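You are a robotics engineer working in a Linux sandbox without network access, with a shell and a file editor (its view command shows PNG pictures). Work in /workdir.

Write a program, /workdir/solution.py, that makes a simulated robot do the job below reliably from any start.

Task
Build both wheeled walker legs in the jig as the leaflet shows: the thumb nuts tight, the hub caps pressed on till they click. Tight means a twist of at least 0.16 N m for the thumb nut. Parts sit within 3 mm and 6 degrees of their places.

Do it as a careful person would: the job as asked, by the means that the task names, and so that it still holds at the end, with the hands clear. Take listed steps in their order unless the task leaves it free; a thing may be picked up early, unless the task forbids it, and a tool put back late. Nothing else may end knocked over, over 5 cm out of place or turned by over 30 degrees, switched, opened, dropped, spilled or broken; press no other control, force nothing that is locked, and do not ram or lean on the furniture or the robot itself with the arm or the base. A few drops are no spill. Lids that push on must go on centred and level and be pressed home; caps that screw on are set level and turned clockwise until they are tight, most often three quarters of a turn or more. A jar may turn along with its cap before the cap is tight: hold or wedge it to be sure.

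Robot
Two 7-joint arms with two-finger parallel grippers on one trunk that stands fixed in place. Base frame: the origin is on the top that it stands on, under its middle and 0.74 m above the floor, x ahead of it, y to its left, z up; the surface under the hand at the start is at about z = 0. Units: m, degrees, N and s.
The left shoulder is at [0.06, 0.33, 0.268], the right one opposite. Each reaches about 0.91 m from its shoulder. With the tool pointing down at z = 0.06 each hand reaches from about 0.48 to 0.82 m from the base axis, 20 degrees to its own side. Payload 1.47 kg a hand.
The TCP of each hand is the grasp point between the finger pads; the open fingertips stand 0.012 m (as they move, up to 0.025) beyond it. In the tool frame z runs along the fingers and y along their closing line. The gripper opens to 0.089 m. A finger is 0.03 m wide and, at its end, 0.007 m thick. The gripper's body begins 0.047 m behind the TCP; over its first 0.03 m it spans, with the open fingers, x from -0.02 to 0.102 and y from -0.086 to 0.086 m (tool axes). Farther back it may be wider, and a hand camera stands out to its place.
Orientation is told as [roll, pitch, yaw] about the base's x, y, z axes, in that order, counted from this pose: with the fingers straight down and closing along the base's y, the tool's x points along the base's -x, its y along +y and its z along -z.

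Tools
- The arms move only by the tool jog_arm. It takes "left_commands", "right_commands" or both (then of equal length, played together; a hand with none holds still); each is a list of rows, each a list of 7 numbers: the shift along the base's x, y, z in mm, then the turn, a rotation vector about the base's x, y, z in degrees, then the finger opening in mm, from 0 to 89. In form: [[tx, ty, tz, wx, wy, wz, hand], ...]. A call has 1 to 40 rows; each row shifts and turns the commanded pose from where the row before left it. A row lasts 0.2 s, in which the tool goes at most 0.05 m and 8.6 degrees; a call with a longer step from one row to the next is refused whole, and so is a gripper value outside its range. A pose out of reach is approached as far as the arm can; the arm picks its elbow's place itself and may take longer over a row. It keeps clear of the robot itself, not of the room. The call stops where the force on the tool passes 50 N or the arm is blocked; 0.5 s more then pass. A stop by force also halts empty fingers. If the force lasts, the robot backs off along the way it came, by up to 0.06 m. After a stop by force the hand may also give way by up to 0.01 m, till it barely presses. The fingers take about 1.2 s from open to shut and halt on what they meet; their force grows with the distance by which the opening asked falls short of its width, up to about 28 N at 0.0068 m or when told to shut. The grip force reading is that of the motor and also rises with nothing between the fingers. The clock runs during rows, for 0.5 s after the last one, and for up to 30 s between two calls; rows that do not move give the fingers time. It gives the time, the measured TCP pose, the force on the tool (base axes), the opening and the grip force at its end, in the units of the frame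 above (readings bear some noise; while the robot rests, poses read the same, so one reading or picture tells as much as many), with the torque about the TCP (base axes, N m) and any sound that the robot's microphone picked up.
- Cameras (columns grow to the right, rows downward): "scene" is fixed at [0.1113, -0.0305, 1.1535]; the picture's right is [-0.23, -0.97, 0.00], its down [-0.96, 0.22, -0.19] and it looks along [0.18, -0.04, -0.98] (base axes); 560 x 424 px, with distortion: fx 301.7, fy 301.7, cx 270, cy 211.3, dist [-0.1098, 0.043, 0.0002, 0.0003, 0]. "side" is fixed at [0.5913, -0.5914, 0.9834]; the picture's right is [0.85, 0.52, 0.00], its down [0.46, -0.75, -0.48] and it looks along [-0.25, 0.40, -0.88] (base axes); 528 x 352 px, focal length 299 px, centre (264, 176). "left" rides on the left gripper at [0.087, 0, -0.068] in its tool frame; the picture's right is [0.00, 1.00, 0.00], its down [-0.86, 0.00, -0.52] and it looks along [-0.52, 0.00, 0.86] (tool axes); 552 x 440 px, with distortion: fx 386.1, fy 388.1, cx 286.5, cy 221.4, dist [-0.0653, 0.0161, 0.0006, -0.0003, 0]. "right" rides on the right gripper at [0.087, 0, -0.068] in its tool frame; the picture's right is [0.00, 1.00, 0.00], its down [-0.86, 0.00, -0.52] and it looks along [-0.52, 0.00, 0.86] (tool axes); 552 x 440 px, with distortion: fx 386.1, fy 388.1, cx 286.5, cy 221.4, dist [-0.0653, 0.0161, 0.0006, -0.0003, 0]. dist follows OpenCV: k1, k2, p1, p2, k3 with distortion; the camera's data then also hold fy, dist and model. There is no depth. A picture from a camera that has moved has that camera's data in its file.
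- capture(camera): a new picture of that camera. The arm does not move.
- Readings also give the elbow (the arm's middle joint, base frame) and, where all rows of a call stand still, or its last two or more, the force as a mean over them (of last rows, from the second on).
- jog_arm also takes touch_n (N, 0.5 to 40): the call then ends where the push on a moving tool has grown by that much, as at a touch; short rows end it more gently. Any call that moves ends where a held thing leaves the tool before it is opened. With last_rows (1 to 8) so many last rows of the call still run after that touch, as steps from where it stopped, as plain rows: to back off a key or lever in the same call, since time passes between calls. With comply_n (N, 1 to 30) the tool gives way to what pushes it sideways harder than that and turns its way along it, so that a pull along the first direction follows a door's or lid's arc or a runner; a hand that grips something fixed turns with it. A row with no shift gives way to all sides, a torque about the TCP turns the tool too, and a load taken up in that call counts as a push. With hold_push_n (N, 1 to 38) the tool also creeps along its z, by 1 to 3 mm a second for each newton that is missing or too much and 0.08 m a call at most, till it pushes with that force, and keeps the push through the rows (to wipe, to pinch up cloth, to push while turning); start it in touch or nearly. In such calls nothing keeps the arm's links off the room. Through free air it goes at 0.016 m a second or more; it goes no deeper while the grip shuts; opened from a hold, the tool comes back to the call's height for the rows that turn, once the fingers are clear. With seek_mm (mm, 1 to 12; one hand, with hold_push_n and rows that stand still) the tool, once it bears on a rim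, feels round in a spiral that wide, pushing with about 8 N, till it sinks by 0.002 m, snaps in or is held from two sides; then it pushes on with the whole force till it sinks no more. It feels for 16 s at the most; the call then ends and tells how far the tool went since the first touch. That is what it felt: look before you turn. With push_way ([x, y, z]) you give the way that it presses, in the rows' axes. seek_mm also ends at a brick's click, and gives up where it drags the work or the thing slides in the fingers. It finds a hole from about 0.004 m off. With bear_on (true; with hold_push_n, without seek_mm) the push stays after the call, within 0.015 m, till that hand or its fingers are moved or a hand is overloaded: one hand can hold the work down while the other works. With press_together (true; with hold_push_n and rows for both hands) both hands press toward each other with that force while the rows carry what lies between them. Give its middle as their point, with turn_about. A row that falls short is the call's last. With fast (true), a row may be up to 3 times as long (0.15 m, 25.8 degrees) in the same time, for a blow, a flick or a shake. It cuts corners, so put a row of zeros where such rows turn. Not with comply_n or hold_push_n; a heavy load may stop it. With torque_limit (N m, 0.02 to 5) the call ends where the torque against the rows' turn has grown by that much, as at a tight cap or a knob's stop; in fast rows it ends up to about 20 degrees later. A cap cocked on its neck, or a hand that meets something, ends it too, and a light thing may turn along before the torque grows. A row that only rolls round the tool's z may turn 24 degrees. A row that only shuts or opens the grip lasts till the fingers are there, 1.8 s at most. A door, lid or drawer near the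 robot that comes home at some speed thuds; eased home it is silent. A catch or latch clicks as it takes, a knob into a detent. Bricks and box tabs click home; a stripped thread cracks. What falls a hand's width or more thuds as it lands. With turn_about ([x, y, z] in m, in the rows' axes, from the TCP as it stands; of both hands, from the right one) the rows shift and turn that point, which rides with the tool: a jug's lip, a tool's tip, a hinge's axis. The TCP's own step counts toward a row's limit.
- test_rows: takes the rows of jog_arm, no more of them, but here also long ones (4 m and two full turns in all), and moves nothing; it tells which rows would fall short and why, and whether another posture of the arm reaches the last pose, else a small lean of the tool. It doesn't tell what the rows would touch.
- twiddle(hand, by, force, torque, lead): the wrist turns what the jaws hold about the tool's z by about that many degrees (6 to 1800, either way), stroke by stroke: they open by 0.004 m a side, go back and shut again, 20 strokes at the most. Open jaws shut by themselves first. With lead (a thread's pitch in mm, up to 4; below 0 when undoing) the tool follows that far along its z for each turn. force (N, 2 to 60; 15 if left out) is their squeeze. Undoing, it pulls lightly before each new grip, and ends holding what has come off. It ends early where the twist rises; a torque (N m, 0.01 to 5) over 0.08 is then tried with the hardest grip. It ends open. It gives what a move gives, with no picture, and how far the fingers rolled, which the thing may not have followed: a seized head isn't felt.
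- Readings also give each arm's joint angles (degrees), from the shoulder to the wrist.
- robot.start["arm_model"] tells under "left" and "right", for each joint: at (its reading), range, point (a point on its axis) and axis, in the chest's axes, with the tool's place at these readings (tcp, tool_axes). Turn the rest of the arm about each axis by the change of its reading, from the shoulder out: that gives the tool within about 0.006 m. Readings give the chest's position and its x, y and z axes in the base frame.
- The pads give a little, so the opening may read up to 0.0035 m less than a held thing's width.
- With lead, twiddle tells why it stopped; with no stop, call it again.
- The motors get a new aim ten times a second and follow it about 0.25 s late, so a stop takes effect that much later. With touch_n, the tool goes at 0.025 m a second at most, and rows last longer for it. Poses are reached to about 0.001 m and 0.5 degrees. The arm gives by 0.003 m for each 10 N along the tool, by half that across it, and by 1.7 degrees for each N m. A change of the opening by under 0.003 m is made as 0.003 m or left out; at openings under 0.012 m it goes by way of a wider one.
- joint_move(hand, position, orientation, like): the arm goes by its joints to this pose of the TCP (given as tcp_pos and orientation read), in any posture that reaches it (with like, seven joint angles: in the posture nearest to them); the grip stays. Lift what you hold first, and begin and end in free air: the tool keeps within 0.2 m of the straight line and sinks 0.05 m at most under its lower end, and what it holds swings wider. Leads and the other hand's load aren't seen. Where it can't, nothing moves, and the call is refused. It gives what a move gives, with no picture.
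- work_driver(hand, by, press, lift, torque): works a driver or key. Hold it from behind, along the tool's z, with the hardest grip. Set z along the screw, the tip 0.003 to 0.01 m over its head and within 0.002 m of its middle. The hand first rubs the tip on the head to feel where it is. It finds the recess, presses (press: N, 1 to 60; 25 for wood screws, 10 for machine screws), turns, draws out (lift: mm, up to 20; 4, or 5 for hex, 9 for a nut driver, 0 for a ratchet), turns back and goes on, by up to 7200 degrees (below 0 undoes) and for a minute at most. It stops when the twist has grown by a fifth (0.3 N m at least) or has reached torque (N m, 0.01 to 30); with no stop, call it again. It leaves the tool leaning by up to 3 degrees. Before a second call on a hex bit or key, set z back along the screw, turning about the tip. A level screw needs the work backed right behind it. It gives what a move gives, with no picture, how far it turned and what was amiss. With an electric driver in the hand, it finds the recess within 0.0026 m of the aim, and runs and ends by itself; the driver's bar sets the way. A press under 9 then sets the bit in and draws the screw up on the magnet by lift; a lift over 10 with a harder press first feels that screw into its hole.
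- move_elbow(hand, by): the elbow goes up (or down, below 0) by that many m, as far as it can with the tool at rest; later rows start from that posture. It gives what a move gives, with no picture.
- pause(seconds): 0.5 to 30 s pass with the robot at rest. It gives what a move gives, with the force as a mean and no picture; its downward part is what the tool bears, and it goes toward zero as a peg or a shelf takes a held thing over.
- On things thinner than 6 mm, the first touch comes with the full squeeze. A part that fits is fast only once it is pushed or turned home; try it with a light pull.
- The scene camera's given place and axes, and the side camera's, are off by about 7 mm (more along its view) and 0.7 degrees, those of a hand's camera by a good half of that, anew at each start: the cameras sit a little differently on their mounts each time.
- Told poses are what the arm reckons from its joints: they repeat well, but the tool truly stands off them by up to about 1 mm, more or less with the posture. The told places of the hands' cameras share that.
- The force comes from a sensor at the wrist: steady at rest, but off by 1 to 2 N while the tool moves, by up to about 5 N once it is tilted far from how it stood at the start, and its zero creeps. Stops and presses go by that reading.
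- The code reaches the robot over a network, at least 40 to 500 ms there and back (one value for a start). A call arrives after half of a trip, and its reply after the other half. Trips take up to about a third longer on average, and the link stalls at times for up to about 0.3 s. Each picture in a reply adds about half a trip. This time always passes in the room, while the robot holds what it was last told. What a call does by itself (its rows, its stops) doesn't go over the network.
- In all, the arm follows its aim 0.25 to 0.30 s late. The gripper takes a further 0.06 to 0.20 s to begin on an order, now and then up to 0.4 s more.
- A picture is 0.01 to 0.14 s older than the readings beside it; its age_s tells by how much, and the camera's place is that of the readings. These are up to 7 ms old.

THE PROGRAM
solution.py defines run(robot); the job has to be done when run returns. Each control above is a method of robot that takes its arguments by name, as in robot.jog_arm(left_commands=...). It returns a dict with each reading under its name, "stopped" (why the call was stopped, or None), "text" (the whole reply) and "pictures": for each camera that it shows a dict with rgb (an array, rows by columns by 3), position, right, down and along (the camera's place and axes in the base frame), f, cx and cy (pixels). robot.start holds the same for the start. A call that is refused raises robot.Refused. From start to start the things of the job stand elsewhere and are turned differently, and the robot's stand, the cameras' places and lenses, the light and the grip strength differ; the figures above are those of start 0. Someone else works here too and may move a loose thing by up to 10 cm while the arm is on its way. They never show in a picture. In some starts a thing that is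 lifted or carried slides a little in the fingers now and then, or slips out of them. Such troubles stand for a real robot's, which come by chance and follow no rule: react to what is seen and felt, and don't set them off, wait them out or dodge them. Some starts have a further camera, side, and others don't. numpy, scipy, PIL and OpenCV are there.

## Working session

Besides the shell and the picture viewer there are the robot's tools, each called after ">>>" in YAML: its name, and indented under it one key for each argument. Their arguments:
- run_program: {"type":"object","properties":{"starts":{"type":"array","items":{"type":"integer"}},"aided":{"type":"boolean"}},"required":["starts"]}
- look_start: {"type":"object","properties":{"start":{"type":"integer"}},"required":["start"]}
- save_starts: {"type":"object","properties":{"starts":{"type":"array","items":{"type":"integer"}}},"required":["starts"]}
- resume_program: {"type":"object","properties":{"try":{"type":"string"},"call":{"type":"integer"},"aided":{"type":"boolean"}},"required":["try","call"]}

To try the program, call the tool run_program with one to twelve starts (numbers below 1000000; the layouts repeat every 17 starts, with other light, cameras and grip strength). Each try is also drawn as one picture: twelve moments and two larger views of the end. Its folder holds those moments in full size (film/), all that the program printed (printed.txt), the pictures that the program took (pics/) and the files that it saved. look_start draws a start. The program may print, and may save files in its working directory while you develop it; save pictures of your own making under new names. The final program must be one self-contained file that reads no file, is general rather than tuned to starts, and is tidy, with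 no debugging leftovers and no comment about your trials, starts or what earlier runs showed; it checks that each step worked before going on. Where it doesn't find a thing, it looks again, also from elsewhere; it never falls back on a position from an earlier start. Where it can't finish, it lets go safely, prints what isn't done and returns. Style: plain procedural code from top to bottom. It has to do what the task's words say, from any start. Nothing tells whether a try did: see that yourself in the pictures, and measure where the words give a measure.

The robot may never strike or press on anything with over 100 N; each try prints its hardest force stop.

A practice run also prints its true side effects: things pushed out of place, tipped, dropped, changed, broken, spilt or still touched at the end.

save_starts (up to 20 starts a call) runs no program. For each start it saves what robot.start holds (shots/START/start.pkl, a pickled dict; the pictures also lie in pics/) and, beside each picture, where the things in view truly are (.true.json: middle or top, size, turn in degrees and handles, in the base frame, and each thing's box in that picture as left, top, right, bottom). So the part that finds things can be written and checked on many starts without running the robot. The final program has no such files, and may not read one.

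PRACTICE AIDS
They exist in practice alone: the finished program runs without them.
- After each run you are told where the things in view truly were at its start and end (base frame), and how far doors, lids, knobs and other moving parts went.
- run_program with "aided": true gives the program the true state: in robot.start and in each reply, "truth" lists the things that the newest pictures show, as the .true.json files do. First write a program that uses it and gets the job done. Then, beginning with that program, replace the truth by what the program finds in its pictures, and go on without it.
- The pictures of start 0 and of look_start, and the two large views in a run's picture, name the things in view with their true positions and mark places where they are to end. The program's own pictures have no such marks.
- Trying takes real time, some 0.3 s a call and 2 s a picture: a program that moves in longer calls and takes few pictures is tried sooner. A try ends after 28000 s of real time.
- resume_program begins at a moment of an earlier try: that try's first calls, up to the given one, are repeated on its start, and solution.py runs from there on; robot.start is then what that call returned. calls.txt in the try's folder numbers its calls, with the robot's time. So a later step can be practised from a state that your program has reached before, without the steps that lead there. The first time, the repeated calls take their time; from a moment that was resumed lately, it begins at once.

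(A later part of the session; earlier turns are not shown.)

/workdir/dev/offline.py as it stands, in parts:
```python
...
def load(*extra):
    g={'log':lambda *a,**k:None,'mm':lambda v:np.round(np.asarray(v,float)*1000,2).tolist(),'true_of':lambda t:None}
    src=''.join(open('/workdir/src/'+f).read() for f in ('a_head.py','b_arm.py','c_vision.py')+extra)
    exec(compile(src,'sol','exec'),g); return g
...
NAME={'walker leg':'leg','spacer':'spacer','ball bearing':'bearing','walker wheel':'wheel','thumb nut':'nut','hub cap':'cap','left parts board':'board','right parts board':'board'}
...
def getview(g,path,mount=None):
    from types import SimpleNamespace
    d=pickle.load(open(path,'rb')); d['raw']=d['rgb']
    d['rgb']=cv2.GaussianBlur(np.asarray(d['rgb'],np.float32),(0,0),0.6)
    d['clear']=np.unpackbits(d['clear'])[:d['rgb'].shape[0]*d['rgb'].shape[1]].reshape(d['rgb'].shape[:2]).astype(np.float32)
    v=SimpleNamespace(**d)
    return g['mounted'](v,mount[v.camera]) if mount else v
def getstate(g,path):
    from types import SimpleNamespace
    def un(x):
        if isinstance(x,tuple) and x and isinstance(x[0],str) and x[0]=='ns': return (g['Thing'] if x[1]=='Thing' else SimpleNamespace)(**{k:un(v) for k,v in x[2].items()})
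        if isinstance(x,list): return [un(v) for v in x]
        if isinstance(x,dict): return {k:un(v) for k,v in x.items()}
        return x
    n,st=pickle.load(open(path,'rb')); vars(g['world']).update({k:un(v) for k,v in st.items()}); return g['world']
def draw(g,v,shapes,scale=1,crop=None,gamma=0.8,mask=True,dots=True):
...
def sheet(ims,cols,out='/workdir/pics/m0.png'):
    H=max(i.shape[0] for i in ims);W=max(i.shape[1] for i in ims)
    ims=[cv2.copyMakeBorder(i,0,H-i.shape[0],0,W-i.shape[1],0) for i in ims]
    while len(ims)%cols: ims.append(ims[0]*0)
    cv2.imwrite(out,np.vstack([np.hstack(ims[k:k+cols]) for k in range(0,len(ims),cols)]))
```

```bash
cd /workdir; cat dev/fake.py | cut -c1-220; grep -E "make_out|pick up" runs/021_start103/log.txt | tail -3 | cut -c1-200;  grep -E "make_out|pick up" runs/021_start104/log.txt | tail -8 | cut -c1-200
```

```text
"""Kinematic stand-in for the robot, with true vision: checks planning and code paths."""
import sys, os
os.environ['OMP_NUM_THREADS']='1'; os.environ['OPENBLAS_NUM_THREADS']='1'
from offline import *
from types import SimpleNamespace
from scipy.spatial.transform import Rotation
import traceback
def simulate(s, verbose=False, seed=0):
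    g=load('d_find.py','f_search.py','e_job.py'); w=setup(g,s); w.rng=np.random.default_rng(seed)
    H=g['HANDS']; st=start(s)
    S=SimpleNamespace(q={h:np.array(st[h+'_joint angles'],float) for h in H},width={h:0.089 for h in H},clock=0.,calls=0,turned=0.,torque=0.,notes=[],mingap=1,step='')
    def note(*a):
        S.notes.append(' '.join(map(str,(S.step,)+a)))
        if verbose: print(S.notes[-1])
    def pose(h):
        o,a=g['link_frames'](h,S.q[h]); return o[0,7],a[0,7]
    def reading(stopped=None):
        r={'stopped':stopped,'text':'','clock':S.clock}
        for h in H:
            p,R=pose(h)
            r.update({h+'_tcp_pos':p,h+'_orientation':Rotation.from_matrix(R@g['DOWN']).as_euler('xyz',degrees=True),h+'_joint angles':S.q[h].copy(),h+'_gripper_width':S.width[h],h+'_wrist_force':[0,0,0],h+'_wrist_torque
        return r
    def check(h,what):
        gap=g['arm_gap'](h,S.q[h],[S.q[g['OTHER'][h]]],aloft=what=='joint')[0]
        if gap<0.004 and gap<S.mingap-0.001: note('gap',h,what,round(gap,4))
        S.mingap=min(S.mingap,gap)
    class Robot:
        class Refused(Exception): pass
        def pause(self,seconds): S.clock+=seconds; return reading()
        def joint_move(self,hand,position,orientation,like):
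            S.clock+=1+np.abs(S.q[hand]-like).max()/60; S.q[hand]=np.array(like); check(hand,'joint'); return reading()
        def jog_arm(self,left_commands=None,right_commands=None,**o):
            h='left' if left_commands else 'right'; rows=np.array(left_commands or right_commands); assert len(rows)<=40, len(rows)
            p,R=pose(h); S.clock+=0.8
            for row in rows:
                roll=np.linalg.norm(row[:3])<1e-9 and np.linalg.norm(np.cross(row[3:6],R[:,2]))<0.5
                assert np.linalg.norm(row[:3])<=50 and np.linalg.norm(row[3:6])<=(24 if roll else 8.6), row
                p=p+row[:3]/1000; R=g['turn'](np.radians(row[3:6]))@R; S.clock+=0.2
                if 'hold_push_n' in o: p=p-[0,0,0.0003]
                q=S.q[h]
                for back in (0.75,0.5,0.25,0) if abs(row[5])>8 else (0,):
                    q,ok=g['solve_joints'](h,p,g['turn'](-back*np.radians(row[3:6]))@R,q,12)
                if not ok[0] or np.abs(q[0]-S.q[h]).max()>40: note('unreachable',h,p,S.q[h]); return reading('blocked')
                S.q[h]=q[0]; check(h,'jog')
                S.width[h]=row[6]/1000
                if S.kind and (abs(S.width[h]-(g['PARTS'][S.kind].width-0.008))<1e-6 or (S.kind in ('nut','bearing') and S.width[h]==0)): S.width[h]=g['PARTS'][S.kind].width
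                if S.kind=='nut' and abs(S.width[h]-0.026)<1e-6 and w.grip is None and row[5]<0:
                    S.turned-=row[5]; S.torque=max(0,(S.turned-2800)*0.006)
                    if S.torque>o.get('torque_limit',9): return reading('torque')
                elif S.width[h]>0.03: S.torque=0
            return reading()
    w.robot=Robot(); S.kind=None; w.now=reading()
    g['log']=lambda *a,**k: note(*a) if a and a[0] in ('no way','no room','blocked','moved')+('put aside',)*(not os.environ.get('RESCUE')) else None
    g['look']=lambda hand,close=False: (g['call']('pause',seconds=0.5),SimpleNamespace(tool_p=pose(hand)[0],tool_R=pose(hand)[1]))[1]
    g['notice']=lambda view,but=None: None; g['leg_agrees']=lambda *a: True
    def refine(views,thing,*a,**k):
        t=g['new_thing'](thing.kind,thing.p,thing.yaw); t.match=t.seen=1; return t
    g['refine']=refine
    g['fit_held']=lambda view,grip: SimpleNamespace(**{**vars(grip),'match':1,'at':grip.at.copy()})
    def press(hand,p,R,least,most): g['glide'](hand,p,R); w.heard='snap'; return 0.
    g['press']=press
    take0=g['take']; sd0=g['screw_down']
    def sd(hand,p):
        t=S.clock; rr=g['roll_room'](hand,1,320,p)+g['roll_room'](hand,-1,320,p); r=sd0(hand,p); note('screw',hand,'room',rr,'time',round(S.clock-t),'twist',0.2*r); return r
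    g['screw_down']=sd
    def take(plan):
        S.kind=plan.thing.kind; S.turned=0
        tilt=round(np.degrees(np.arccos(min(1,-plan.R[2,2]))))
        S.flips=getattr(S,'flips',0)+int(plan.joints[5]<0)
        if verbose or tilt or plan.cost>16 or plan.opening<g['PARTS'][S.kind].width+0.012: note('take',plan.hand,S.kind,plan.thing.p,'tilt',tilt,'cost',round(plan.cost,1),'opening',plan.opening)
        return take0(plan)
    g['take']=take
    def watch(name):
        f=g[name]
        def h(*a,**k):
            r=f(*a,**k)
            if not r: note(name,'failed',a[0] if isinstance(a[0],str) else a[0].hand, (a[0].joints.round(),a[0].p) if name=='travel' else '')
            return r
        g[name]=h
    for n in ('travel','make_room','find_way'): watch(n)
    pa0=g['put_aside']
    def pa(*a,**k):
        S.aside=getattr(S,'aside',0)+1
        if S.aside>3: raise g['Stuck']('too many')
        return pa0(*a,**k)
    g['put_aside']=pa
    t0=time.process_time()
    try:
        if os.environ.get('LEAF'):
            g['DEV']=SimpleNamespace(truth=[]); L=w.leaflet; w.leaflet=g['new_thing']('leaflet',g['on_thing'](w.jig,(0.17,0,0))); w.leaflet.half_width=0.3
            for h in H:
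                V=g['tour'](h); note('tour',h,len(V),[np.round((v.tool_p-w.jig.p)*100).astype(int).tolist() for v in V],round(S.clock))
            g['find_leaflet'](); note('leaflet look',[np.round(pose(h)[0]-w.jig.p,2) for h in H],S.clock); w.leaflet=L
        if os.environ.get('RESCUE'):
            rng=np.random.default_rng(s); g['put_aside']=pa0; S.flips=0
            for kind,lean in (('leg',90),('leg',35),('leg',0),('nut',180),('nut',90),('cap',180),('cap',90),('spacer',90),('spacer',40),('bearing',0),('bearing',90),('wheel',25)):
                S.step=f'{kind} {lean}'; S.kind=kind; w.things.remove(old:=g['loose'](kind)[0]); g['start_afresh']()
                for _ in range(300):
                    p=w.jig.p+rng.uniform([-0.2,-0.4,0],[0.15,0.4,0]); yaw=rng.uniform(0,360)
                    if g['free_round'](g['new_thing'](kind,p,yaw),w.things)>0.015: break
                f=g['Thing'](kind=kind,middle=p+[0,0,g['underside'](kind,lean)],axes=g['spin'](yaw)@g['turn']([np.radians(lean),0,0]))
                lift0=g['lift']; rel={}
                def lf(grip):
                    p_,R_=pose(grip.hand); rel.update(at=R_.T@(f.middle-p_),axes=R_.T@f.axes,R=R_); lift0(grip)
                lg0=g['let_go']
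                def lg(h,k):
                    p_,R_=pose(h); rel.update(end=R_@rel['axes'],mid=p_+R_@rel['at'],R2=R_,p2=p_); lg0(h,k)
                g['lift']=lf; g['let_go']=lg; t1=time.process_time()
                try:
                    if g['pick_up'](f):
                        g['put_aside'](w.grip); w.things.pop(); l2=np.degrees(np.arccos(rel['end'][2,2].clip(-1,1)))
                        B=g['gripper_balls'](0.03); low=((B[:,:3]@rel['R2'].T+rel['p2'])[:,2]-B[:,3]+0.012)
                        note('R',np.round(p,2),'tilt',np.degrees(np.arcsin(rel['R'][2,:2])).round(),'->',np.degrees(np.arcsin(rel['R2'][2,:2])).round(),'at',g['mm'](rel['at']),'left',round(l2),'drop',round(1000*(rel['mid
                    else: note('R no grasp',np.round(p,2))
                except g['Stuck'] as e: note('R',e); w.grip=None
                g['lift']=lift0; g['let_go']=lg0; w.things.append(old)
        for kind,seat in g['STEPS']*(not os.environ.get('RESCUE')):
            for pocket in (0.072,-0.072):
                S.step=f'{kind}{pocket:+.2f}'; g['build_step'](kind,seat,pocket)
        end='done'
    except g['Stuck'] as e: end=f'STUCK {S.step} {e}'
    except Exception: end=traceback.format_exc()[-300:]
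    return f'--- {s} seed {seed}: {end} clock {S.clock:.0f} cpu {time.process_time()-t0:.0f} mingap {S.mingap:.3f} flips {S.flips}\n'+'\n'.join('   '+n[:170] for n in S.notes if not(' screw ' in n and 'twist 0.2' in n))
if __name__=='__main__':
    import multiprocessing as mp
    seed=int(os.environ.get('SEED',0))
    starts=[int(a) for a in sys.argv[1:]] or range(17)
    from functools import partial
    with mp.Pool(2) as P:
        for r in P.imap(partial(simulate,seed=seed),starts): print(r,flush=True)
[355 t815 r1413] pick up 72 None
[364 t839 r1452] make_out spacer [427.09, -332.41, 5.71] [358, 361, 364] [1.0, 0.98, 0.48, 0.47] [426.0, -334.6, 8.3] lean 95 proof 1.8 | [426.0, -334.6, 8.1] lean 85 proof 1.8 | [425.8, -334.0, 7.6] 
[364 t839 r1452] pick up 72 None
[186 t365 r719] pick up 33 None
[195 t386 r765] make_out leg [346.73, -291.91, 19.19] [189, 192, 195] [0.81, 0.77] [347.0, -291.8, 19.3] lean 69 proof 2.4 | [347.0, -292.0, 20.1] lean 42 proof 1.1 | [347.0, -292.3, 17.9] lean 94 pro
[195 t386 r765] pick up 33 None
[204 t405 r802] make_out leg [346.96, -291.84, 19.34] [198, 201, 204] [0.87, 0.76] [346.9, -291.9, 19.3] lean 69 proof 2.9 | [346.9, -292.0, 20.1] lean 40 proof 1.3 | [346.9, -292.1, 18.1] lean 95 pro
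[204 t405 r802] pick up 33 None
[213 t424 r837] make_out leg [346.87, -291.92, 19.31] [207, 210, 213] [0.85, 0.75] [346.9, -292.2, 19.0] lean 69 proof 2.9 | [346.9, -292.5, 17.4] lean 94 proof 1.3 | [347.0, -292.3, 19.7] lean 39 pro
[213 t424 r837] pick up 33 None
[242 t476 r925] make_out cap [560.32, -553.0, 93.61] [236, 239, 242] [0.98, 0.98, 1.0, 1.0] [568.0, -550.1, 13.0] lean 0 proof 2.4 | [568.1, -550.1, 9.5] lean 180 proof 1.1 | [566.8, -548.5, 12.8] lea
```

```bash
cd /workdir/dev; cat > t_pick.py <<'EOF'
import os; os.environ['OMP_NUM_THREADS']='1'
from offline import *
CASES={'A':(107,'nut',[143,146,149],(137,-84)),'B':(103,'spacer',[358,361,364],(427,-332)),'C':(104,'leg',[198,201,204],(347,-292)),
 'D':(109,'cap',[215,218,222],(570,270)),'E':(109,'cap',[278,282,286],(660,230)),'F':(110,'cap',[175,179,183],(630,240)),'G':(111,'cap',[253,256,260],(550,320)),'H':(113,'cap',[301,305,308],(190,260))}
def case(c):
    s,kind,ns,p=CASES[c]; d=f'/workdir/runs/021_start{s}/'
    g=load('d_find.py','f_search.py','e_job.py'); g['told']=lambda f:''
    w=getstate(g,d+'state_0.pkl'); V=[getview(g,d+f'view_{n:04d}.pkl') for n in ns]
    w.now=V[-1].now; w.grip=None; w.opening={h:0.089 for h in g['HANDS']}; g['start_afresh']()
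    f=f'/tmp/fallen_{c}.pkl'
    if not os.path.exists(f):
        r=g['make_out'](V,kind,np.array([*p,0])/1000); pickle.dump((r.middle,r.axes),open(f,'wb'))
    m,a=pickle.load(open(f,'rb')); fallen=g['Thing'](kind=kind,middle=m,axes=a)
    keep=[t['centre'] for t in V[-1].truth if NAME.get(t['name'])==kind and t['tilt']<3]
    L=g['loose'](kind); w.things.remove(min(L,key=lambda t:g['apart'](t.p,m)))
    return g,w,fallen
if __name__=='__main__':
  for c in sys.argv[1:] or CASES:
    g,w,f=case(c); kind=f.kind
    ways=sorted(g['leg_rightings'](f) if kind=='leg' else g['round_rightings'](f),key=lambda w:w.penalty)
    print(c,kind,g['mm'](f.middle),np.round(f.axes[:,2],2),'jig',w.jig.p,'leaflet',w.leaflet.p,len(ways))
    for spare in (0.013,0.007):
        op=g['PARTS'][kind].width+spare
        poses=g['roomy']([(x.p,x.R,x.penalty) for x in ways],op,w.things,least=0.0005)
        print('  spare',spare,'roomy',len(poses),[round(p[2],1) for p in poses[:12]])
        for h in g['HANDS']:
            pl=g['plan_holding'](None,h,op,poses)
            if pl: print('    ',h,round(pl.cost,1),np.round(pl.R[2],2),pl.joints.round(),'now',g['joints_of'](h).round(),'way',g['find_way'](h,pl.joints,()) is not None)
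EOF
time OMP_NUM_THREADS=1 python3 t_pick.py 2>&1 | cut -c1-220
```

```text
A nut [137.3, -83.75, 12.97] [-0.98  0.17  0.01] jig [ 0.34 -0.01  0.  ] leaflet [ 0.518 -0.007  0.   ] 24
  spare 0.013 roomy 0 []
  spare 0.007 roomy 0 []
B spacer [426.03, -334.57, 8.12] [0.99 0.08 0.08] jig [ 0.39 -0.06  0.  ] leaflet [ 0.582 -0.061  0.   ] 72
  spare 0.013 roomy 0 []
  spare 0.007 roomy 0 []
C leg [346.95, -292.23, 19.33] [-0.11  0.93  0.35] jig [ 0.39 -0.11  0.  ] leaflet [ 0.576 -0.192  0.   ] 33
  spare 0.013 roomy 0 []
  spare 0.007 roomy 0 []
D cap [567.11, 274.24, 22.85] [-0.5  -0.87 -0.  ] jig [ 0.39 -0.06  0.  ] leaflet [ 0.568 -0.01   0.   ] 24
  spare 0.013 roomy 22 [np.float64(2.8), np.float64(2.4), np.float64(3.0), np.float64(3.0), np.float64(4.9), np.float64(4.9), np.float64(6.7), np.float64(6.7), np.float64(8.5), np.float64(8.9), np.float64(10.4), np.float
     left 9.8 [-0.14  0.   -0.99] [  12.    8.   -3.  116.   -9.   54. -106.] now [  8.  15.  -7. 105.   2.  60.  60.] way True
  spare 0.007 roomy 22 [np.float64(2.8), np.float64(2.4), np.float64(3.0), np.float64(3.0), np.float64(4.9), np.float64(4.9), np.float64(6.7), np.float64(6.7), np.float64(8.5), np.float64(8.9), np.float64(10.4), np.float
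     left 9.5 [-0.14  0.   -0.99] [  12.    8.   -3.  116.   -9.   54. -106.] now [  8.  15.  -7. 105.   2.  60.  60.] way True
E cap [667.3, 226.24, 12.73] [-0.  0. -1.] jig [ 0.39 -0.06  0.  ] leaflet [ 0.568 -0.01   0.   ] 432
  spare 0.013 roomy 432 [np.float64(22.2), np.float64(22.2), np.float64(22.2), np.float64(22.2), np.float64(22.2), np.float64(22.2), np.float64(22.2), np.float64(22.2), np.float64(22.2), np.float64(22.2), np.float64(22.2
  spare 0.007 roomy 432 [np.float64(22.2), np.float64(22.2), np.float64(22.2), np.float64(22.2), np.float64(22.2), np.float64(22.2), np.float64(22.2), np.float64(22.2), np.float64(22.2), np.float64(22.2), np.float64(22.2
F cap [631.37, 242.49, 22.74] [ 0.53 -0.85 -0.  ] jig [ 0.39 -0.06  0.  ] leaflet [ 0.582 -0.081  0.   ] 24
  spare 0.013 roomy 24 [np.float64(2.3), np.float64(2.4), np.float64(2.4), np.float64(2.4), np.float64(3.0), np.float64(3.0), np.float64(4.9), np.float64(4.9), np.float64(6.7), np.float64(6.7), np.float64(8.5), np.float6
     left 14.3 [ 0.  0. -1.] [  1.  23.   9.  94.  -4.  63. 133.] now [-3. 27.  9. 88. -5. 66. 67.] way True
  spare 0.007 roomy 24 [np.float64(2.3), np.float64(2.4), np.float64(2.4), np.float64(2.4), np.float64(3.0), np.float64(3.0), np.float64(4.9), np.float64(4.9), np.float64(6.7), np.float64(6.7), np.float64(8.5), np.float6
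     left 14.3 [ 0.  0. -1.] [ -2.  23.  13.  94.  -6.  63. 134.] now [-3. 27.  9. 88. -5. 66. 67.] way True
G cap [549.71, 321.04, 22.54] [ 0.51 -0.86  0.  ] jig [ 0.34 -0.01  0.  ] leaflet [0.53  0.035 0.   ] 24
  spare 0.013 roomy 24 [np.float64(2.3), np.float64(2.4), np.float64(2.4), np.float64(2.4), np.float64(2.9), np.float64(2.9), np.float64(4.7), np.float64(4.7), np.float64(6.6), np.float64(6.6), np.float64(8.4), np.float6
     left 15.6 [-0.14 -0.   -0.99] [-15.   4.  13. 121.   8.  52. 114.] now [-16.  12.  13. 110.  -3.  59.  58.] way True
  spare 0.007 roomy 24 [np.float64(2.3), np.float64(2.4), np.float64(2.4), np.float64(2.4), np.float64(2.9), np.float64(2.9), np.float64(4.7), np.float64(4.7), np.float64(6.6), np.float64(6.6), np.float64(8.4), np.float6
     left 15.6 [-0.14 -0.   -0.99] [-15.   4.  14. 121.   8.  52. 114.] now [-16.  12.  13. 110.  -3.  59.  58.] way True
H cap [189.12, 257.31, 22.99] [-0.94  0.34  0.05] jig [ 0.34 -0.01  0.  ] leaflet [ 0.529 -0.061  0.   ] 24
  spare 0.013 roomy 24 [np.float64(2.2), np.float64(2.2), np.float64(2.2), np.float64(2.3), np.float64(2.3), np.float64(2.4), np.float64(4.1), np.float64(4.1), np.float64(5.9), np.float64(5.9), np.float64(7.7), np.float6
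     left 18.3 [ 0.41  0.   -0.91] [ 142.   69. -129.  155.   31.  105.  140.] now [ 102.  -17. -104.   87.  -17.   89.  116.] way True
     right 16.5 [ 0.53  0.   -0.85] [  67.   29.   -2.   89.   36.   69. -110.] now [72. 36. -2. 73.  1. 70. 10.] way True
  spare 0.007 roomy 24 [np.float64(2.2), np.float64(2.2), np.float64(2.2), np.float64(2.3), np.float64(2.3), np.float64(2.4), np.float64(4.1), np.float64(4.1), np.float64(5.9), np.float64(5.9), np.float64(7.7), np.float6
     left 18.3 [ 0.41  0.   -0.91] [ 142.   69. -129.  155.   31.  105.  140.] now [ 102.  -17. -104.   87.  -17.   89.  116.] way True
     right 16.5 [ 0.53  0.   -0.85] [  67.   29.   -2.   89.   36.   69. -110.] now [72. 36. -2. 73.  1. 70. 10.] way True
real	0m26.807s
user	0m25.295s
sys	0m0.388s
```

```bash
cd /workdir/dev; cat > t_v.py <<'EOF'
from t_pick import *
ims=[]
for c in 'ABC':
    g,w,f=case(c); s,kind,ns,p=CASES[c]
    print(c,[(t.kind,g['mm'](t.p[:2]),round(t.yaw)) for t in w.things if g['apart'](t.p,f.middle)<0.17])
    v=getview(g,f'/workdir/runs/021_start{s}/view_{ns[0]:04d}.pkl')
    ims.append(draw(g,v,[],1,(g['project'](v,f.middle),200),mask=False))
for s,n,p in ((116,160,(640,-434,20)),(116,163,(640,-434,20)),(116,167,(640,-434,20))):
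    v=getview(g,f'/workdir/runs/021_start{s}/view_{n:04d}.pkl')
    ims.append(draw(g,v,[],4,(g['project'](v,np.array(p)/1000),50),mask=False))
sheet(ims,3)
EOF
OMP_NUM_THREADS=1 python3 t_v.py | cut -c1-300
```

```text
A [('leg', [240.1, -179.78], 328)]
B [('board', [429.59, -429.56], 86), ('leg', [422.14, -298.07], 3), ('leg', [396.75, -219.69], 2), ('cap', [547.27, -374.56], 0), ('bearing', [426.05, -487.7], 0), ('bearing', [430.45, -429.65], 0)]
C [('leg', [274.84, -269.03], 5), ('spacer', [370.1, -442.64], 0)]
```

View /workdir/pics/m0.png

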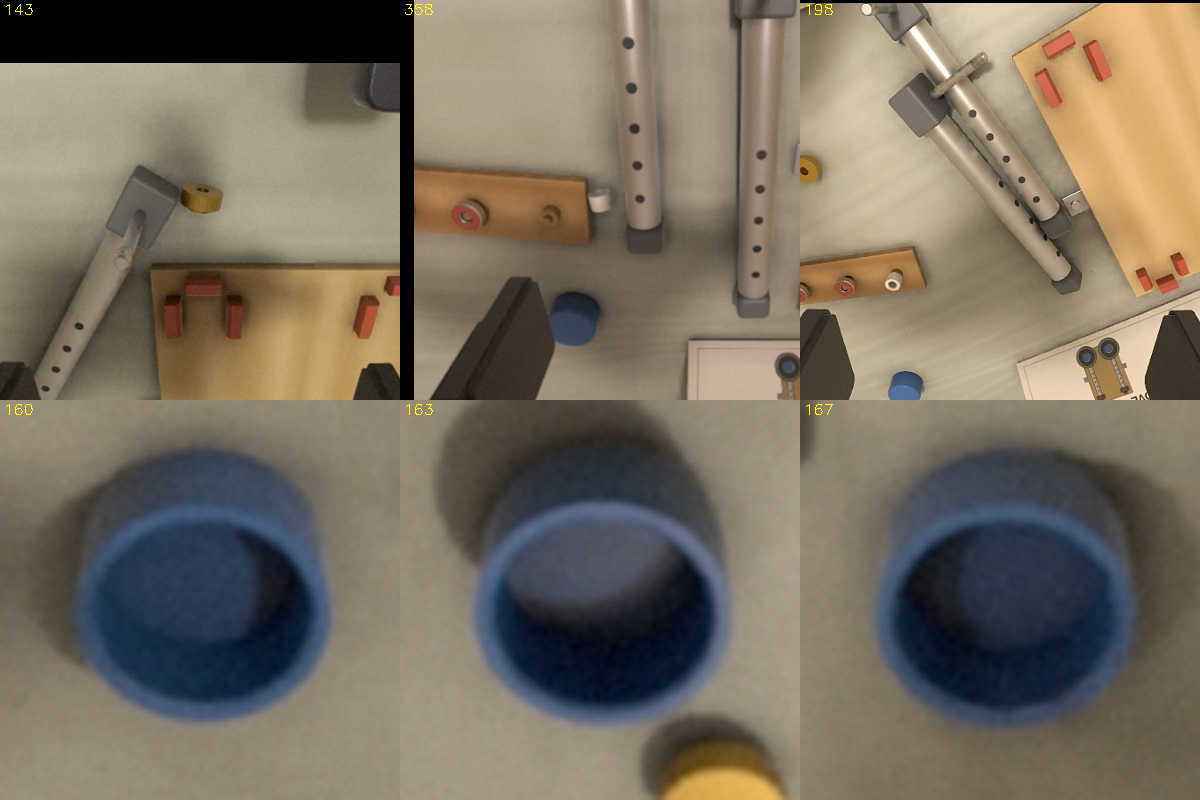

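```bash
cd /workdir; sed -n 1,210p src/c_vision.py | grep -n "" | sed -n 95,210p | cut -d: -f2- | cut -c1-140; sed -n 1,60p src/d_find.py | cut -c1-140
```

```text
def mask(view, shapes):
    """1 where none of the shapes stands in the picture's way."""
    clear = np.zeros(view.rgb.shape[:2], np.uint8)
    clear[3:-3, 3:-3] = 1
    for shape in shapes:
        shape = shape[(shape - view.p) @ view.R[:, 2] > 0.02]
        if len(shape) > 3:
            cv2.fillConvexPoly(clear, cv2.convexHull(project(view, shape).round().astype(np.int32)), 0)
    return clear.astype(np.float32)


def make_view(picture, camera, close=False):
    """A picture with its camera's place, taken at the present readings; of close things, only fingers hide any."""
    axes = Rotation.from_matrix(np.array([picture["right"], picture["down"], picture["along"]], float).T)
    view = SimpleNamespace(
        rgb=cv2.GaussianBlur(np.asarray(picture["rgb"], np.float32), (0, 0), 0.6), camera=camera,
        p=np.array(picture["position"], float), R=axes.as_matrix(),
        focal=np.array([picture["f"], picture.get("fy", picture["f"])]),
        centre=np.array([picture["cx"], picture["cy"]]), dist=np.array(picture.get("dist", np.zeros(5))))
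    if camera in HANDS:
        view.tool_p, view.tool_R = tcp(camera), view.R @ CAMERA_AXES.T
        view = mounted(view, world.mount[camera])
    view.clear = mask(view, (finger_shapes(view) if camera in HANDS else []) + ([] if close else arm_shapes(view)))
    return view


def look(camera, close=False):
    call("pause", seconds=0.5)
    return make_view(world.robot.capture(camera=camera)["pictures"][camera], camera, close)


# ---------------------------------------------------------------- fitting outlines to edges

def outline(view, corners):
    """Points along a convex shape's outline, as weights on its corners, and their outward normals."""
    uv = project(view, corners)
    first = cv2.convexHull(uv.astype(np.float32), returnPoints=False)[:, 0]
    second = np.roll(first, -1)
    sides = uv[second] - uv[first]
    lengths = np.linalg.norm(sides, axis=1) + 1e-9
    ends = np.cumsum(lengths)
    along = np.linspace(0, ends[-1], int(np.clip(ends[-1] / 2.5, 16, 120)), endpoint=False)
    side = np.minimum(np.searchsorted(ends, along, "right"), len(first) - 1)
    share = ((ends[side] - along) / lengths[side])[:, None]
    pick = np.eye(len(corners))
    weights = share * pick[first[side]] + (1 - share) * pick[second[side]]
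    return weights, np.c_[sides[side, 1], -sides[side, 0]] / lengths[side, None]


def find_edges(view, uv, normals, tint, reach):
    """Where the tint falls off along each normal, in pixels; by how much; and whether that is in view."""
    steps = np.arange(-reach - 2, reach + 2.01, 0.5)
    line = uv[:, None] + steps[:, None] * normals[:, None]
    rgb = pixels(view.rgb, line)
    log = np.log(rgb + 4)
    fall = log[:, 2:-6] - log[:, 6:-2]
    fall = np.linalg.norm(fall, axis=2) if tint is None else fall @ tint
    best = np.argmax(fall * (1 - 0.4 * (steps[4:-4] / reach) ** 2), 1)
    rows = np.arange(len(uv))
    across = rgb[rows[:, None], best[:, None] + np.arange(9)]
    jump = across[:, 0] - across[:, -1]
    inside = np.einsum("nkc,nc->nk", across - across[:, -1:], jump) / (np.sum(jump * jump, 1)[:, None] + 1e-6)
    offsets = steps[best] + 0.5 * (np.clip(inside, 0, 1).sum(1) - 0.5)
    return offsets, fall[rows, best], pixels(view.clear, line).min(1) > 0.99


def fit(scene, start, spread, reaches):
    """Fits numbers so that the shapes which scene(numbers) lists as (view, corners, tint) lie on their edges.

    Gives the numbers, and for each shape the share of its outline that is in view and the share found there.
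    """
    start, spread = np.array(start, float), np.array(spread, float)
    x = start.copy()
    for reach in reaches:
        marks, in_view = [], []
        for view, corners, tint in scene(x):
            weights, normals = outline(view, corners)
            uv = project(view, weights @ corners)
            offsets, strength, seen = find_edges(view, uv, normals, tint, reach)
            keep = seen & (strength > 0.07)
            marks.append((weights[keep], normals[keep], (uv + offsets[:, None] * normals)[keep]))
            in_view.append((seen.mean(), max(seen.sum(), 1)))

        def misses(numbers):
            return [np.sum((project(view, weights @ corners) - edges) * normals, 1) if len(edges) else np.zeros(0)
                    for (view, corners, _), (weights, normals, edges) in zip(scene(numbers), marks)]

        miss = np.concatenate(misses(x))
        slopes = np.array([np.concatenate(misses(x + 1e-3 * nudge)) - miss for nudge in np.diag(spread)]).T * 1e3
        step = np.zeros(len(x))
        for _ in range(6):
            trust = 4 / (1 + ((miss + slopes @ step) / (0.22 * reach)) ** 2)
            step = -np.linalg.solve(slopes.T @ (slopes * trust[:, None]) + np.eye(len(x)),
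                                    slopes.T @ (trust * miss) + (x - start) / spread)
        x = x + spread * step
    found = [np.sum(np.abs(miss) < 0.9) / count for miss, (_, count) in zip(misses(x), in_view)]
    return x, np.array([share for share, _ in in_view]), np.array(found)


def refine(views, thing, shapes=None, reaches=(8, 4, 2.5, 2), rise_spread=1e-6):
    """The thing fitted to the views, with the share of its outline that was found as its match."""
    shapes = LOOKS[thing.kind] if shapes is None else shapes

    def scene(x):
        placed = [(corners @ spin(x[3]).T + x[:3], tint) for corners, tint in shapes]
        return [(view, corners, tint) for view in views for corners, tint in placed]

    turned = thing.kind in ("jig", "leg", "board", "leaflet")
    x, seen, found = fit(scene, [*thing.p, thing.yaw], [0.005, 0.005, rise_spread, 3 if turned else 1e-6], reaches)
    fitted = new_thing(thing.kind, x[:3], x[3])
    fitted.seen, fitted.match = seen.mean(), float(seen @ found / max(seen.sum(), 1e-6))
    return fitted


# ---------------------------------------------------------------- spotting things in a picture

CELL = 0.0015


def ring_probes(inner, outer, tint, scale, count=12):
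    return [(a[:2], b[:2], tint / scale) for a, b in zip(circle(inner, 0, count), circle(outer, 0, count))]


def border_probes(half_x, half_y, margin, tint, scale):
    probes = []
    for s in (-1, 1):
        probes += [((x, s * (half_y - margin)), (x, s * (half_y + margin)), tint / scale)
                   for x in np.linspace(margin - half_x, half_x - margin, 6)]
        probes += [((s * (half_x - margin), y), (s * (half_x + margin), y), tint / scale)
                   for y in np.linspace(margin - half_y, half_y - margin, 4)]
    return probes


def leg_probes():
    holes = [((x, 0), (x + s * 0.009, 0), -BRIGHT / 0.5) for x in HOLES_X for s in (-1, 1)]
    return holes + [((x, s * 0.007), (x, s * 0.034), -BRIGHT / 0.3) for x in (-0.128, -0.102, 0.122) for s in (-1, 1)]


def jig_probes():
    middles = [block.mean(0)[:2] for block in jig_blocks()]
    blocks = [(m, (np.sign(m[0]) * 0.085, m[1]), RED / 0.35) for m in middles]
    return border_probes(*PLATE[:2], 0.014, -BLUE, 0.35) + 2 * blocks


# The height at which a thing is sought, its possible yaws, and pairs of points of which the first has more of a tint.
PROBES = {
    "jig": (0.020, np.arange(-16, 17, 2), jig_probes()),
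    "board": (0.012, np.arange(0, 180, 5), border_probes(0.085, 0.0275, 0.009, -BLUE, 0.5)),
    "leg": (0.0266, np.arange(0, 360, 3), leg_probes()),
    "wheel": (0.025, [0], ring_probes(0.042, 0.056, -BRIGHT, 0.5, 24)),
    "cap": (0.022, [0], ring_probes(0.015, 0.040, BLUE, 0.5)),
    "nut": (0.011, [0], ring_probes(0.009, 0.022, YELLOW, 0.5) + ring_probes(0, 0.009, -BRIGHT, 0.4, 4)),
    "bearing": (0.007, [0], ring_probes(0.0078, 0.0145, PINK, 0.15) + ring_probes(0.0078, 0.002, PINK, 0.15, 8)),
    "spacer": (0.012, [0], ring_probes(0.006, 0.014, WHITE, 0.2) + ring_probes(0.006, 0, WHITE, 0.4, 6)),
}


def in_plain_view(view, points):
    """Whether points are in the picture, near enough, not seen at a flat angle and not behind the robot."""
    rays = points - view.p
    distance = np.linalg.norm(rays, axis=-1)
    steep = (-rays[..., 2] > 0.55 * distance) & (rays @ view.R[:, 2] > 0.6 * distance)
    return steep & (pixels(view.clear, project(view, points)) > 0.99)


def spot(views, kind, foot=0.0, least=0.6, area=None, signs=PROBES):
    """Places that look like a kind of thing standing at a height in the pictures, best first.

    area is the (lowest, highest) x and y of the thing's middle; else all that the first picture shows is searched.
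    """
    height, yaws, probes = signs[kind]
    margin = int(max(np.linalg.norm(point) for probe in probes for point in probe[:2]) / CELL) + 2
    if area is None:
        coarse = np.dstack([*np.mgrid[-0.3:1.0:0.02, -1.0:1.0:0.02], np.full((65, 100), foot + height)])
```

```bash
cd /workdir/dev; grep -n '"cap"' ../src/c_vision.py; cat > t_cap.py <<'EOF'
import os; os.environ['OMP_NUM_THREADS']='1'
from offline import *
g=load('d_find.py','f_search.py','e_job.py')
C=[(116,[160,163,167],(640.2,-434.4),1),(109,[191,194,197],(529.2,345.6),1),(110,[147,150,154],(657.6,381.9),1),(111,[226,229,232],(517.4,361.8),1),(114,[257,260,265],(430.8,275.7),1),(107,[303,307,310],(316.4,-217.3),0),(114,[317,320,323],(328,200.5),0)]
for s,ns,p,down in C:
    V=[getview(g,f'/workdir/runs/021_start{s}/view_{n:04d}.pkl') for n in ns]
    out=[]
    for tint in (-g['BRIGHT'],g['BRIGHT']):
        def scene(x): return [(v,g['circle'](x[3],x[2])+[x[0],x[1],0],tint) for v in V]
        x,seen,found=g['fit'](scene,[p[0]/1e3,p[1]/1e3,0.0255,0.0205 if tint[0]<0 else 0.023],[0.002,0.002,0.002,0.002],(4,3,2,2))
        out.append(f"{g['mm'](x)} {found.round(2)}")
    print(s,down,*out)
EOF
python3 t_cap.py
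```

```text
50:    "cap": [(lathe((0.023, 0), (0.0229, 0.0224), (0.0219, 0.024)), BLUE)],
116 1 [639.93, -434.29, 24.53, 19.3] [1. 1. 1.] [639.94, -434.27, 25.62, 23.0] [0.35 0.37 0.38]
109 1 [529.18, 346.01, 24.64, 19.46] [0.98 1.   0.95] [529.2, 346.08, 25.87, 22.95] [0.37 0.39 0.37]
110 1 [657.55, 381.72, 24.87, 19.65] [1.   1.   0.99] [657.47, 381.71, 26.37, 22.94] [0.37 0.37 0.37]
111 1 [517.25, 361.76, 24.61, 19.57] [1.   0.97 0.98] [517.29, 361.74, 25.5, 22.81] [0.32 0.41 0.39]
114 1 [430.42, 275.58, 24.53, 19.44] [1. 1. 1.] [430.47, 275.55, 25.92, 23.02] [0.65 0.39 0.4 ]
107 0 [316.31, -217.25, 22.24, 22.86] [0.68 0.77 0.75] [316.46, -217.11, 23.13, 21.31] [0.39 0.53 0.54]
114 0 [327.94, 200.49, 22.1, 22.89] [0.61 0.6  0.73] [327.93, 200.26, 22.74, 21.19] [0.39 0.49 0.53]
```

```bash
cd /workdir/dev; cat ed.py; cat t_ways.py; grep -E "pick up|at it|width" ../runs/021_start10[2-6]/log.txt | grep -v None | grep -v "gripped" | cut -c13-190 | head -40
```

```text
def sub(f,a,b,n=1):
    f='/workdir/src/'+f; s=open(f).read(); assert s.count(a)==n,(f,a,s.count(a)); open(f,'w').write(s.replace(a,b))
def cut(f,a,b,new):
    """replace from start of a up to (not including) b"""
    f='/workdir/src/'+f; s=open(f).read(); i=s.index(a); j=s.index(b,i+1) if b else len(s); open(f,'w').write(s[:i]+new+s[j:])
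from offline import *
g=load('d_find.py','f_search.py','e_job.py'); w=setup(g,1)
for kind,lean in (('nut',180),('nut',90),('cap',180),('bearing',0),('spacer',0),('nut',0)):
    f=g['Thing'](kind=kind,middle=np.array([0.3,0.4,g['underside'](kind,lean)]),axes=g['turn']([0,np.radians(lean),0]))
    W=sorted(g['round_rightings'](f),key=lambda w:w.penalty); seen=set()
    print(kind,lean,len(W))
    for x in W:
        t1=round(np.degrees(np.arcsin(x.R[2,0]))); t2=round(np.degrees(np.arcsin(x.axes[0,2])))
        if (t1,t2) in seen: continue
        seen.add((t1,t2)); at=x.R.T@(f.middle-x.p); drop=np.linalg.norm(x.at-at)
        print('   ',t1,t2,'off',g['mm'](at[0]),'depth',g['mm'](g['tip_depth'](g['PARTS'][kind].width)-at[2]),'centre h',g['mm'](drop),'pen',round(x.penalty,1))
        if len(seen)>(9 if lean==180 else 4): break
start103/log.txt:[109 t221 r404] pick up 432 ('right', np.float64(28.4), 0.039, [280.09, -418.09, 30.55], array([-0.53,  0.  , -0.85]))
start103/log.txt:[113 t242 r435]    at it [0.21, -0.51, 0.15] [1. 0. 0.] final [ 0.83  0.   -0.56] [-9.23, 0.0, 35.28]
start103/log.txt:[114 t244 r438]    width 0.0184
start103/log.txt:[136 t290 r525] pick up 432 ('right', np.float64(28.3), 0.039, [278.45, -373.1, 30.54], array([-0.53,  0.  , -0.85]))
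start103/log.txt:[140 t312 r557]    at it [-0.15, -0.8, 0.06] [0.7 0.1 0.1] final [ 0.83  0.   -0.56] [-9.23, 0.0, 35.28]
start103/log.txt:[141 t314 r561]    width 0.026
start103/log.txt:[161 t360 r648] pick up 24 ('right', np.float64(8.5), 0.039, [228.72, -455.69, 30.33], array([-0.41,  0.  , -0.91]))
start103/log.txt:[168 t386 r685]    at it [0.18, 0.29, -0.13] [0.1 0.2 0.1] final [ 0.83  0.   -0.56] [-14.98, 0.0, 27.28]
start103/log.txt:[169 t388 r687]    width 0.0252
start103/log.txt:[219 t498 r884] pick up 33 ('right', np.float64(11.2), 0.0384, [398.21, -265.73, 39.42], array([-0.01,  0.17, -0.98]))
start103/log.txt:[223 t518 r910]    at it [0.09, 0.43, 0.38] [0.8 0.3 0.2] final [-0.   -0.71 -0.71] [20.0, 13.01, 33.98]
start103/log.txt:[224 t520 r914]    width 0.0248
start104/log.txt:[106 t188 r376] pick up 432 ('left', np.float64(28.4), 0.039, [337.79, 60.34, 30.62], array([-0.53,  0.  , -0.85]))
start104/log.txt:[110 t211 r407]    at it [-1.39, 0.16, -0.12] [0.1 0.1 0.2] final [ 0.83  0.   -0.56] [-9.23, 0.0, 35.28]
start104/log.txt:[111 t213 r411]    width 0.0256
start105/log.txt:[141 t294 r542] pick up 24 ('right', np.float64(8.7), 0.039, [623.85, -349.0, 33.22], array([ 0.,  0., -1.]))
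start105/log.txt:[146 t317 r576]    at it [-0.25, 0.0, -0.02] [-0.3 -0.1  0.8] final [ 0.83  0.   -0.56] [-14.61, 0.0, 27.3]
start105/log.txt:[147 t319 r580]    width 0.0256
start105/log.txt:[199 t439 r804] pick up 432 ('right', np.float64(27.8), 0.039, [523.26, -295.25, 27.88], array([ 0.83, -0.  , -0.56]))
start105/log.txt:[204 t463 r838]    at it [-0.06, 0.45, -0.48] [-0.5  0.6  1.2] final [-0.53  0.   -0.85] [-2.03, 0.0, 36.76]
start105/log.txt:[205 t465 r842]    width 0.0256
start105/log.txt:[225 t517 r937] pick up 24 ('right', np.float64(9.5), 0.039, [514.13, -274.71, 33.21], array([ 0.,  0., -1.]))
start105/log.txt:[229 t537 r964]    at it [0.17, 0.11, 0.79] [-0.2  0.7  0.9] final [ 0.83  0.   -0.56] [-18.3, 0.0, 27.09]
start105/log.txt:[230 t540 r968]    width 0.0256
start105/log.txt:[326 t756 r1322] pick up 432 ('left', np.float64(23.8), 0.059, [492.94, 320.02, 28.85], array([-0.53, -0.  , -0.85]))
start105/log.txt:[330 t776 r1347]    at it [-0.74, -0.22, -0.75] [ 0.   0.9 -0.9] final [ 0.83  0.   -0.56] [-19.43, 0.0, 32.22]
start105/log.txt:[331 t779 r1351]    width 0.0454
start105/log.txt:[351 t826 r1444] pick up 24 ('left', np.float64(2.7), 0.059, [554.1, 417.97, 36.15], array([-0.41,  0.  , -0.91]))
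start105/log.txt:[355 t846 r1470]    at it [-0.0, 0.23, 0.35] [-0.1  1.1 -0.3] final [ 0.83  0.   -0.56] [-17.94, 0.0, 25.88]
start105/log.txt:[356 t848 r1474]    width 0.0454
```

```bash
cd /workdir/dev; OMP_NUM_THREADS=1 python3 t_ways.py | head -30; grep -n '"nut"' ../src/c_vision.py
```

```text
nut 180 432
    56 -32 off -12.0 depth 4.14 centre h 18.82 pen 26.3
    -32 56 off 8.0 depth 1.29 centre h 20.79 pen 27.7
    48 -32 off -12.0 depth 3.84 centre h 18.57 pen 27.7
    -24 56 off 8.0 depth 2.14 centre h 21.26 pen 29.3
    0 -32 off 0.0 depth 2.8 centre h 12.23 pen 32.5
    8 -32 off -0.0 depth 2.74 centre h 13.18 pen 32.7
    -8 -32 off 0.0 depth 2.74 centre h 11.27 pen 32.8
    -16 -32 off 12.0 depth 3.35 centre h 9.64 pen 33.0
    -24 -32 off 12.0 depth 3.61 centre h 8.05 pen 33.1
    0 56 off -4.0 depth 2.8 centre h 14.3 pen 33.2
nut 90 24
    -24 56 off -8.0 depth 2.35 centre h 8.46 pen 2.8
    -16 56 off -8.0 depth 4.72 centre h 10.01 pen 3.2
    40 -32 off -0.0 depth 2.43 centre h 11.01 pen 3.9
    48 -32 off 0.0 depth 0.53 centre h 9.4 pen 4.3
    -32 56 off -4.0 depth 1.69 centre h 11.06 pen 5.0
cap 180 432
    -32 56 off 0.0 depth 4.19 centre h 23.44 pen 22.2
    56 -32 off -4.0 depth 4.26 centre h 23.44 pen 22.3
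    48 -32 off 0.0 depth 0.53 centre h 24.91 pen 24.0
    -24 56 off -0.0 depth 5.81 centre h 24.91 pen 24.0
    0 -32 off 0.0 depth 5.0 centre h 23.21 pen 30.8
    -8 -32 off -0.0 depth 5.28 centre h 21.23 pen 31.0
    8 -32 off 0.0 depth 5.28 centre h 24.74 pen 31.0
    -16 -32 off 0.0 depth 5.55 centre h 18.84 pen 31.2
    16 -32 off -0.0 depth 5.55 centre h 25.79 pen 31.2
    -24 -32 off -0.0 depth 5.81 centre h 16.07 pen 31.4
bearing 0 324
    0 0 off 0.0 depth 2.0 centre h 3.5 pen 2.1
49:    "nut": [(lathe((0.0128, 0.003), (0.0128, 0.0126)), YELLOW), (circle(0.0041, 0.0126), -BRIGHT)],
```

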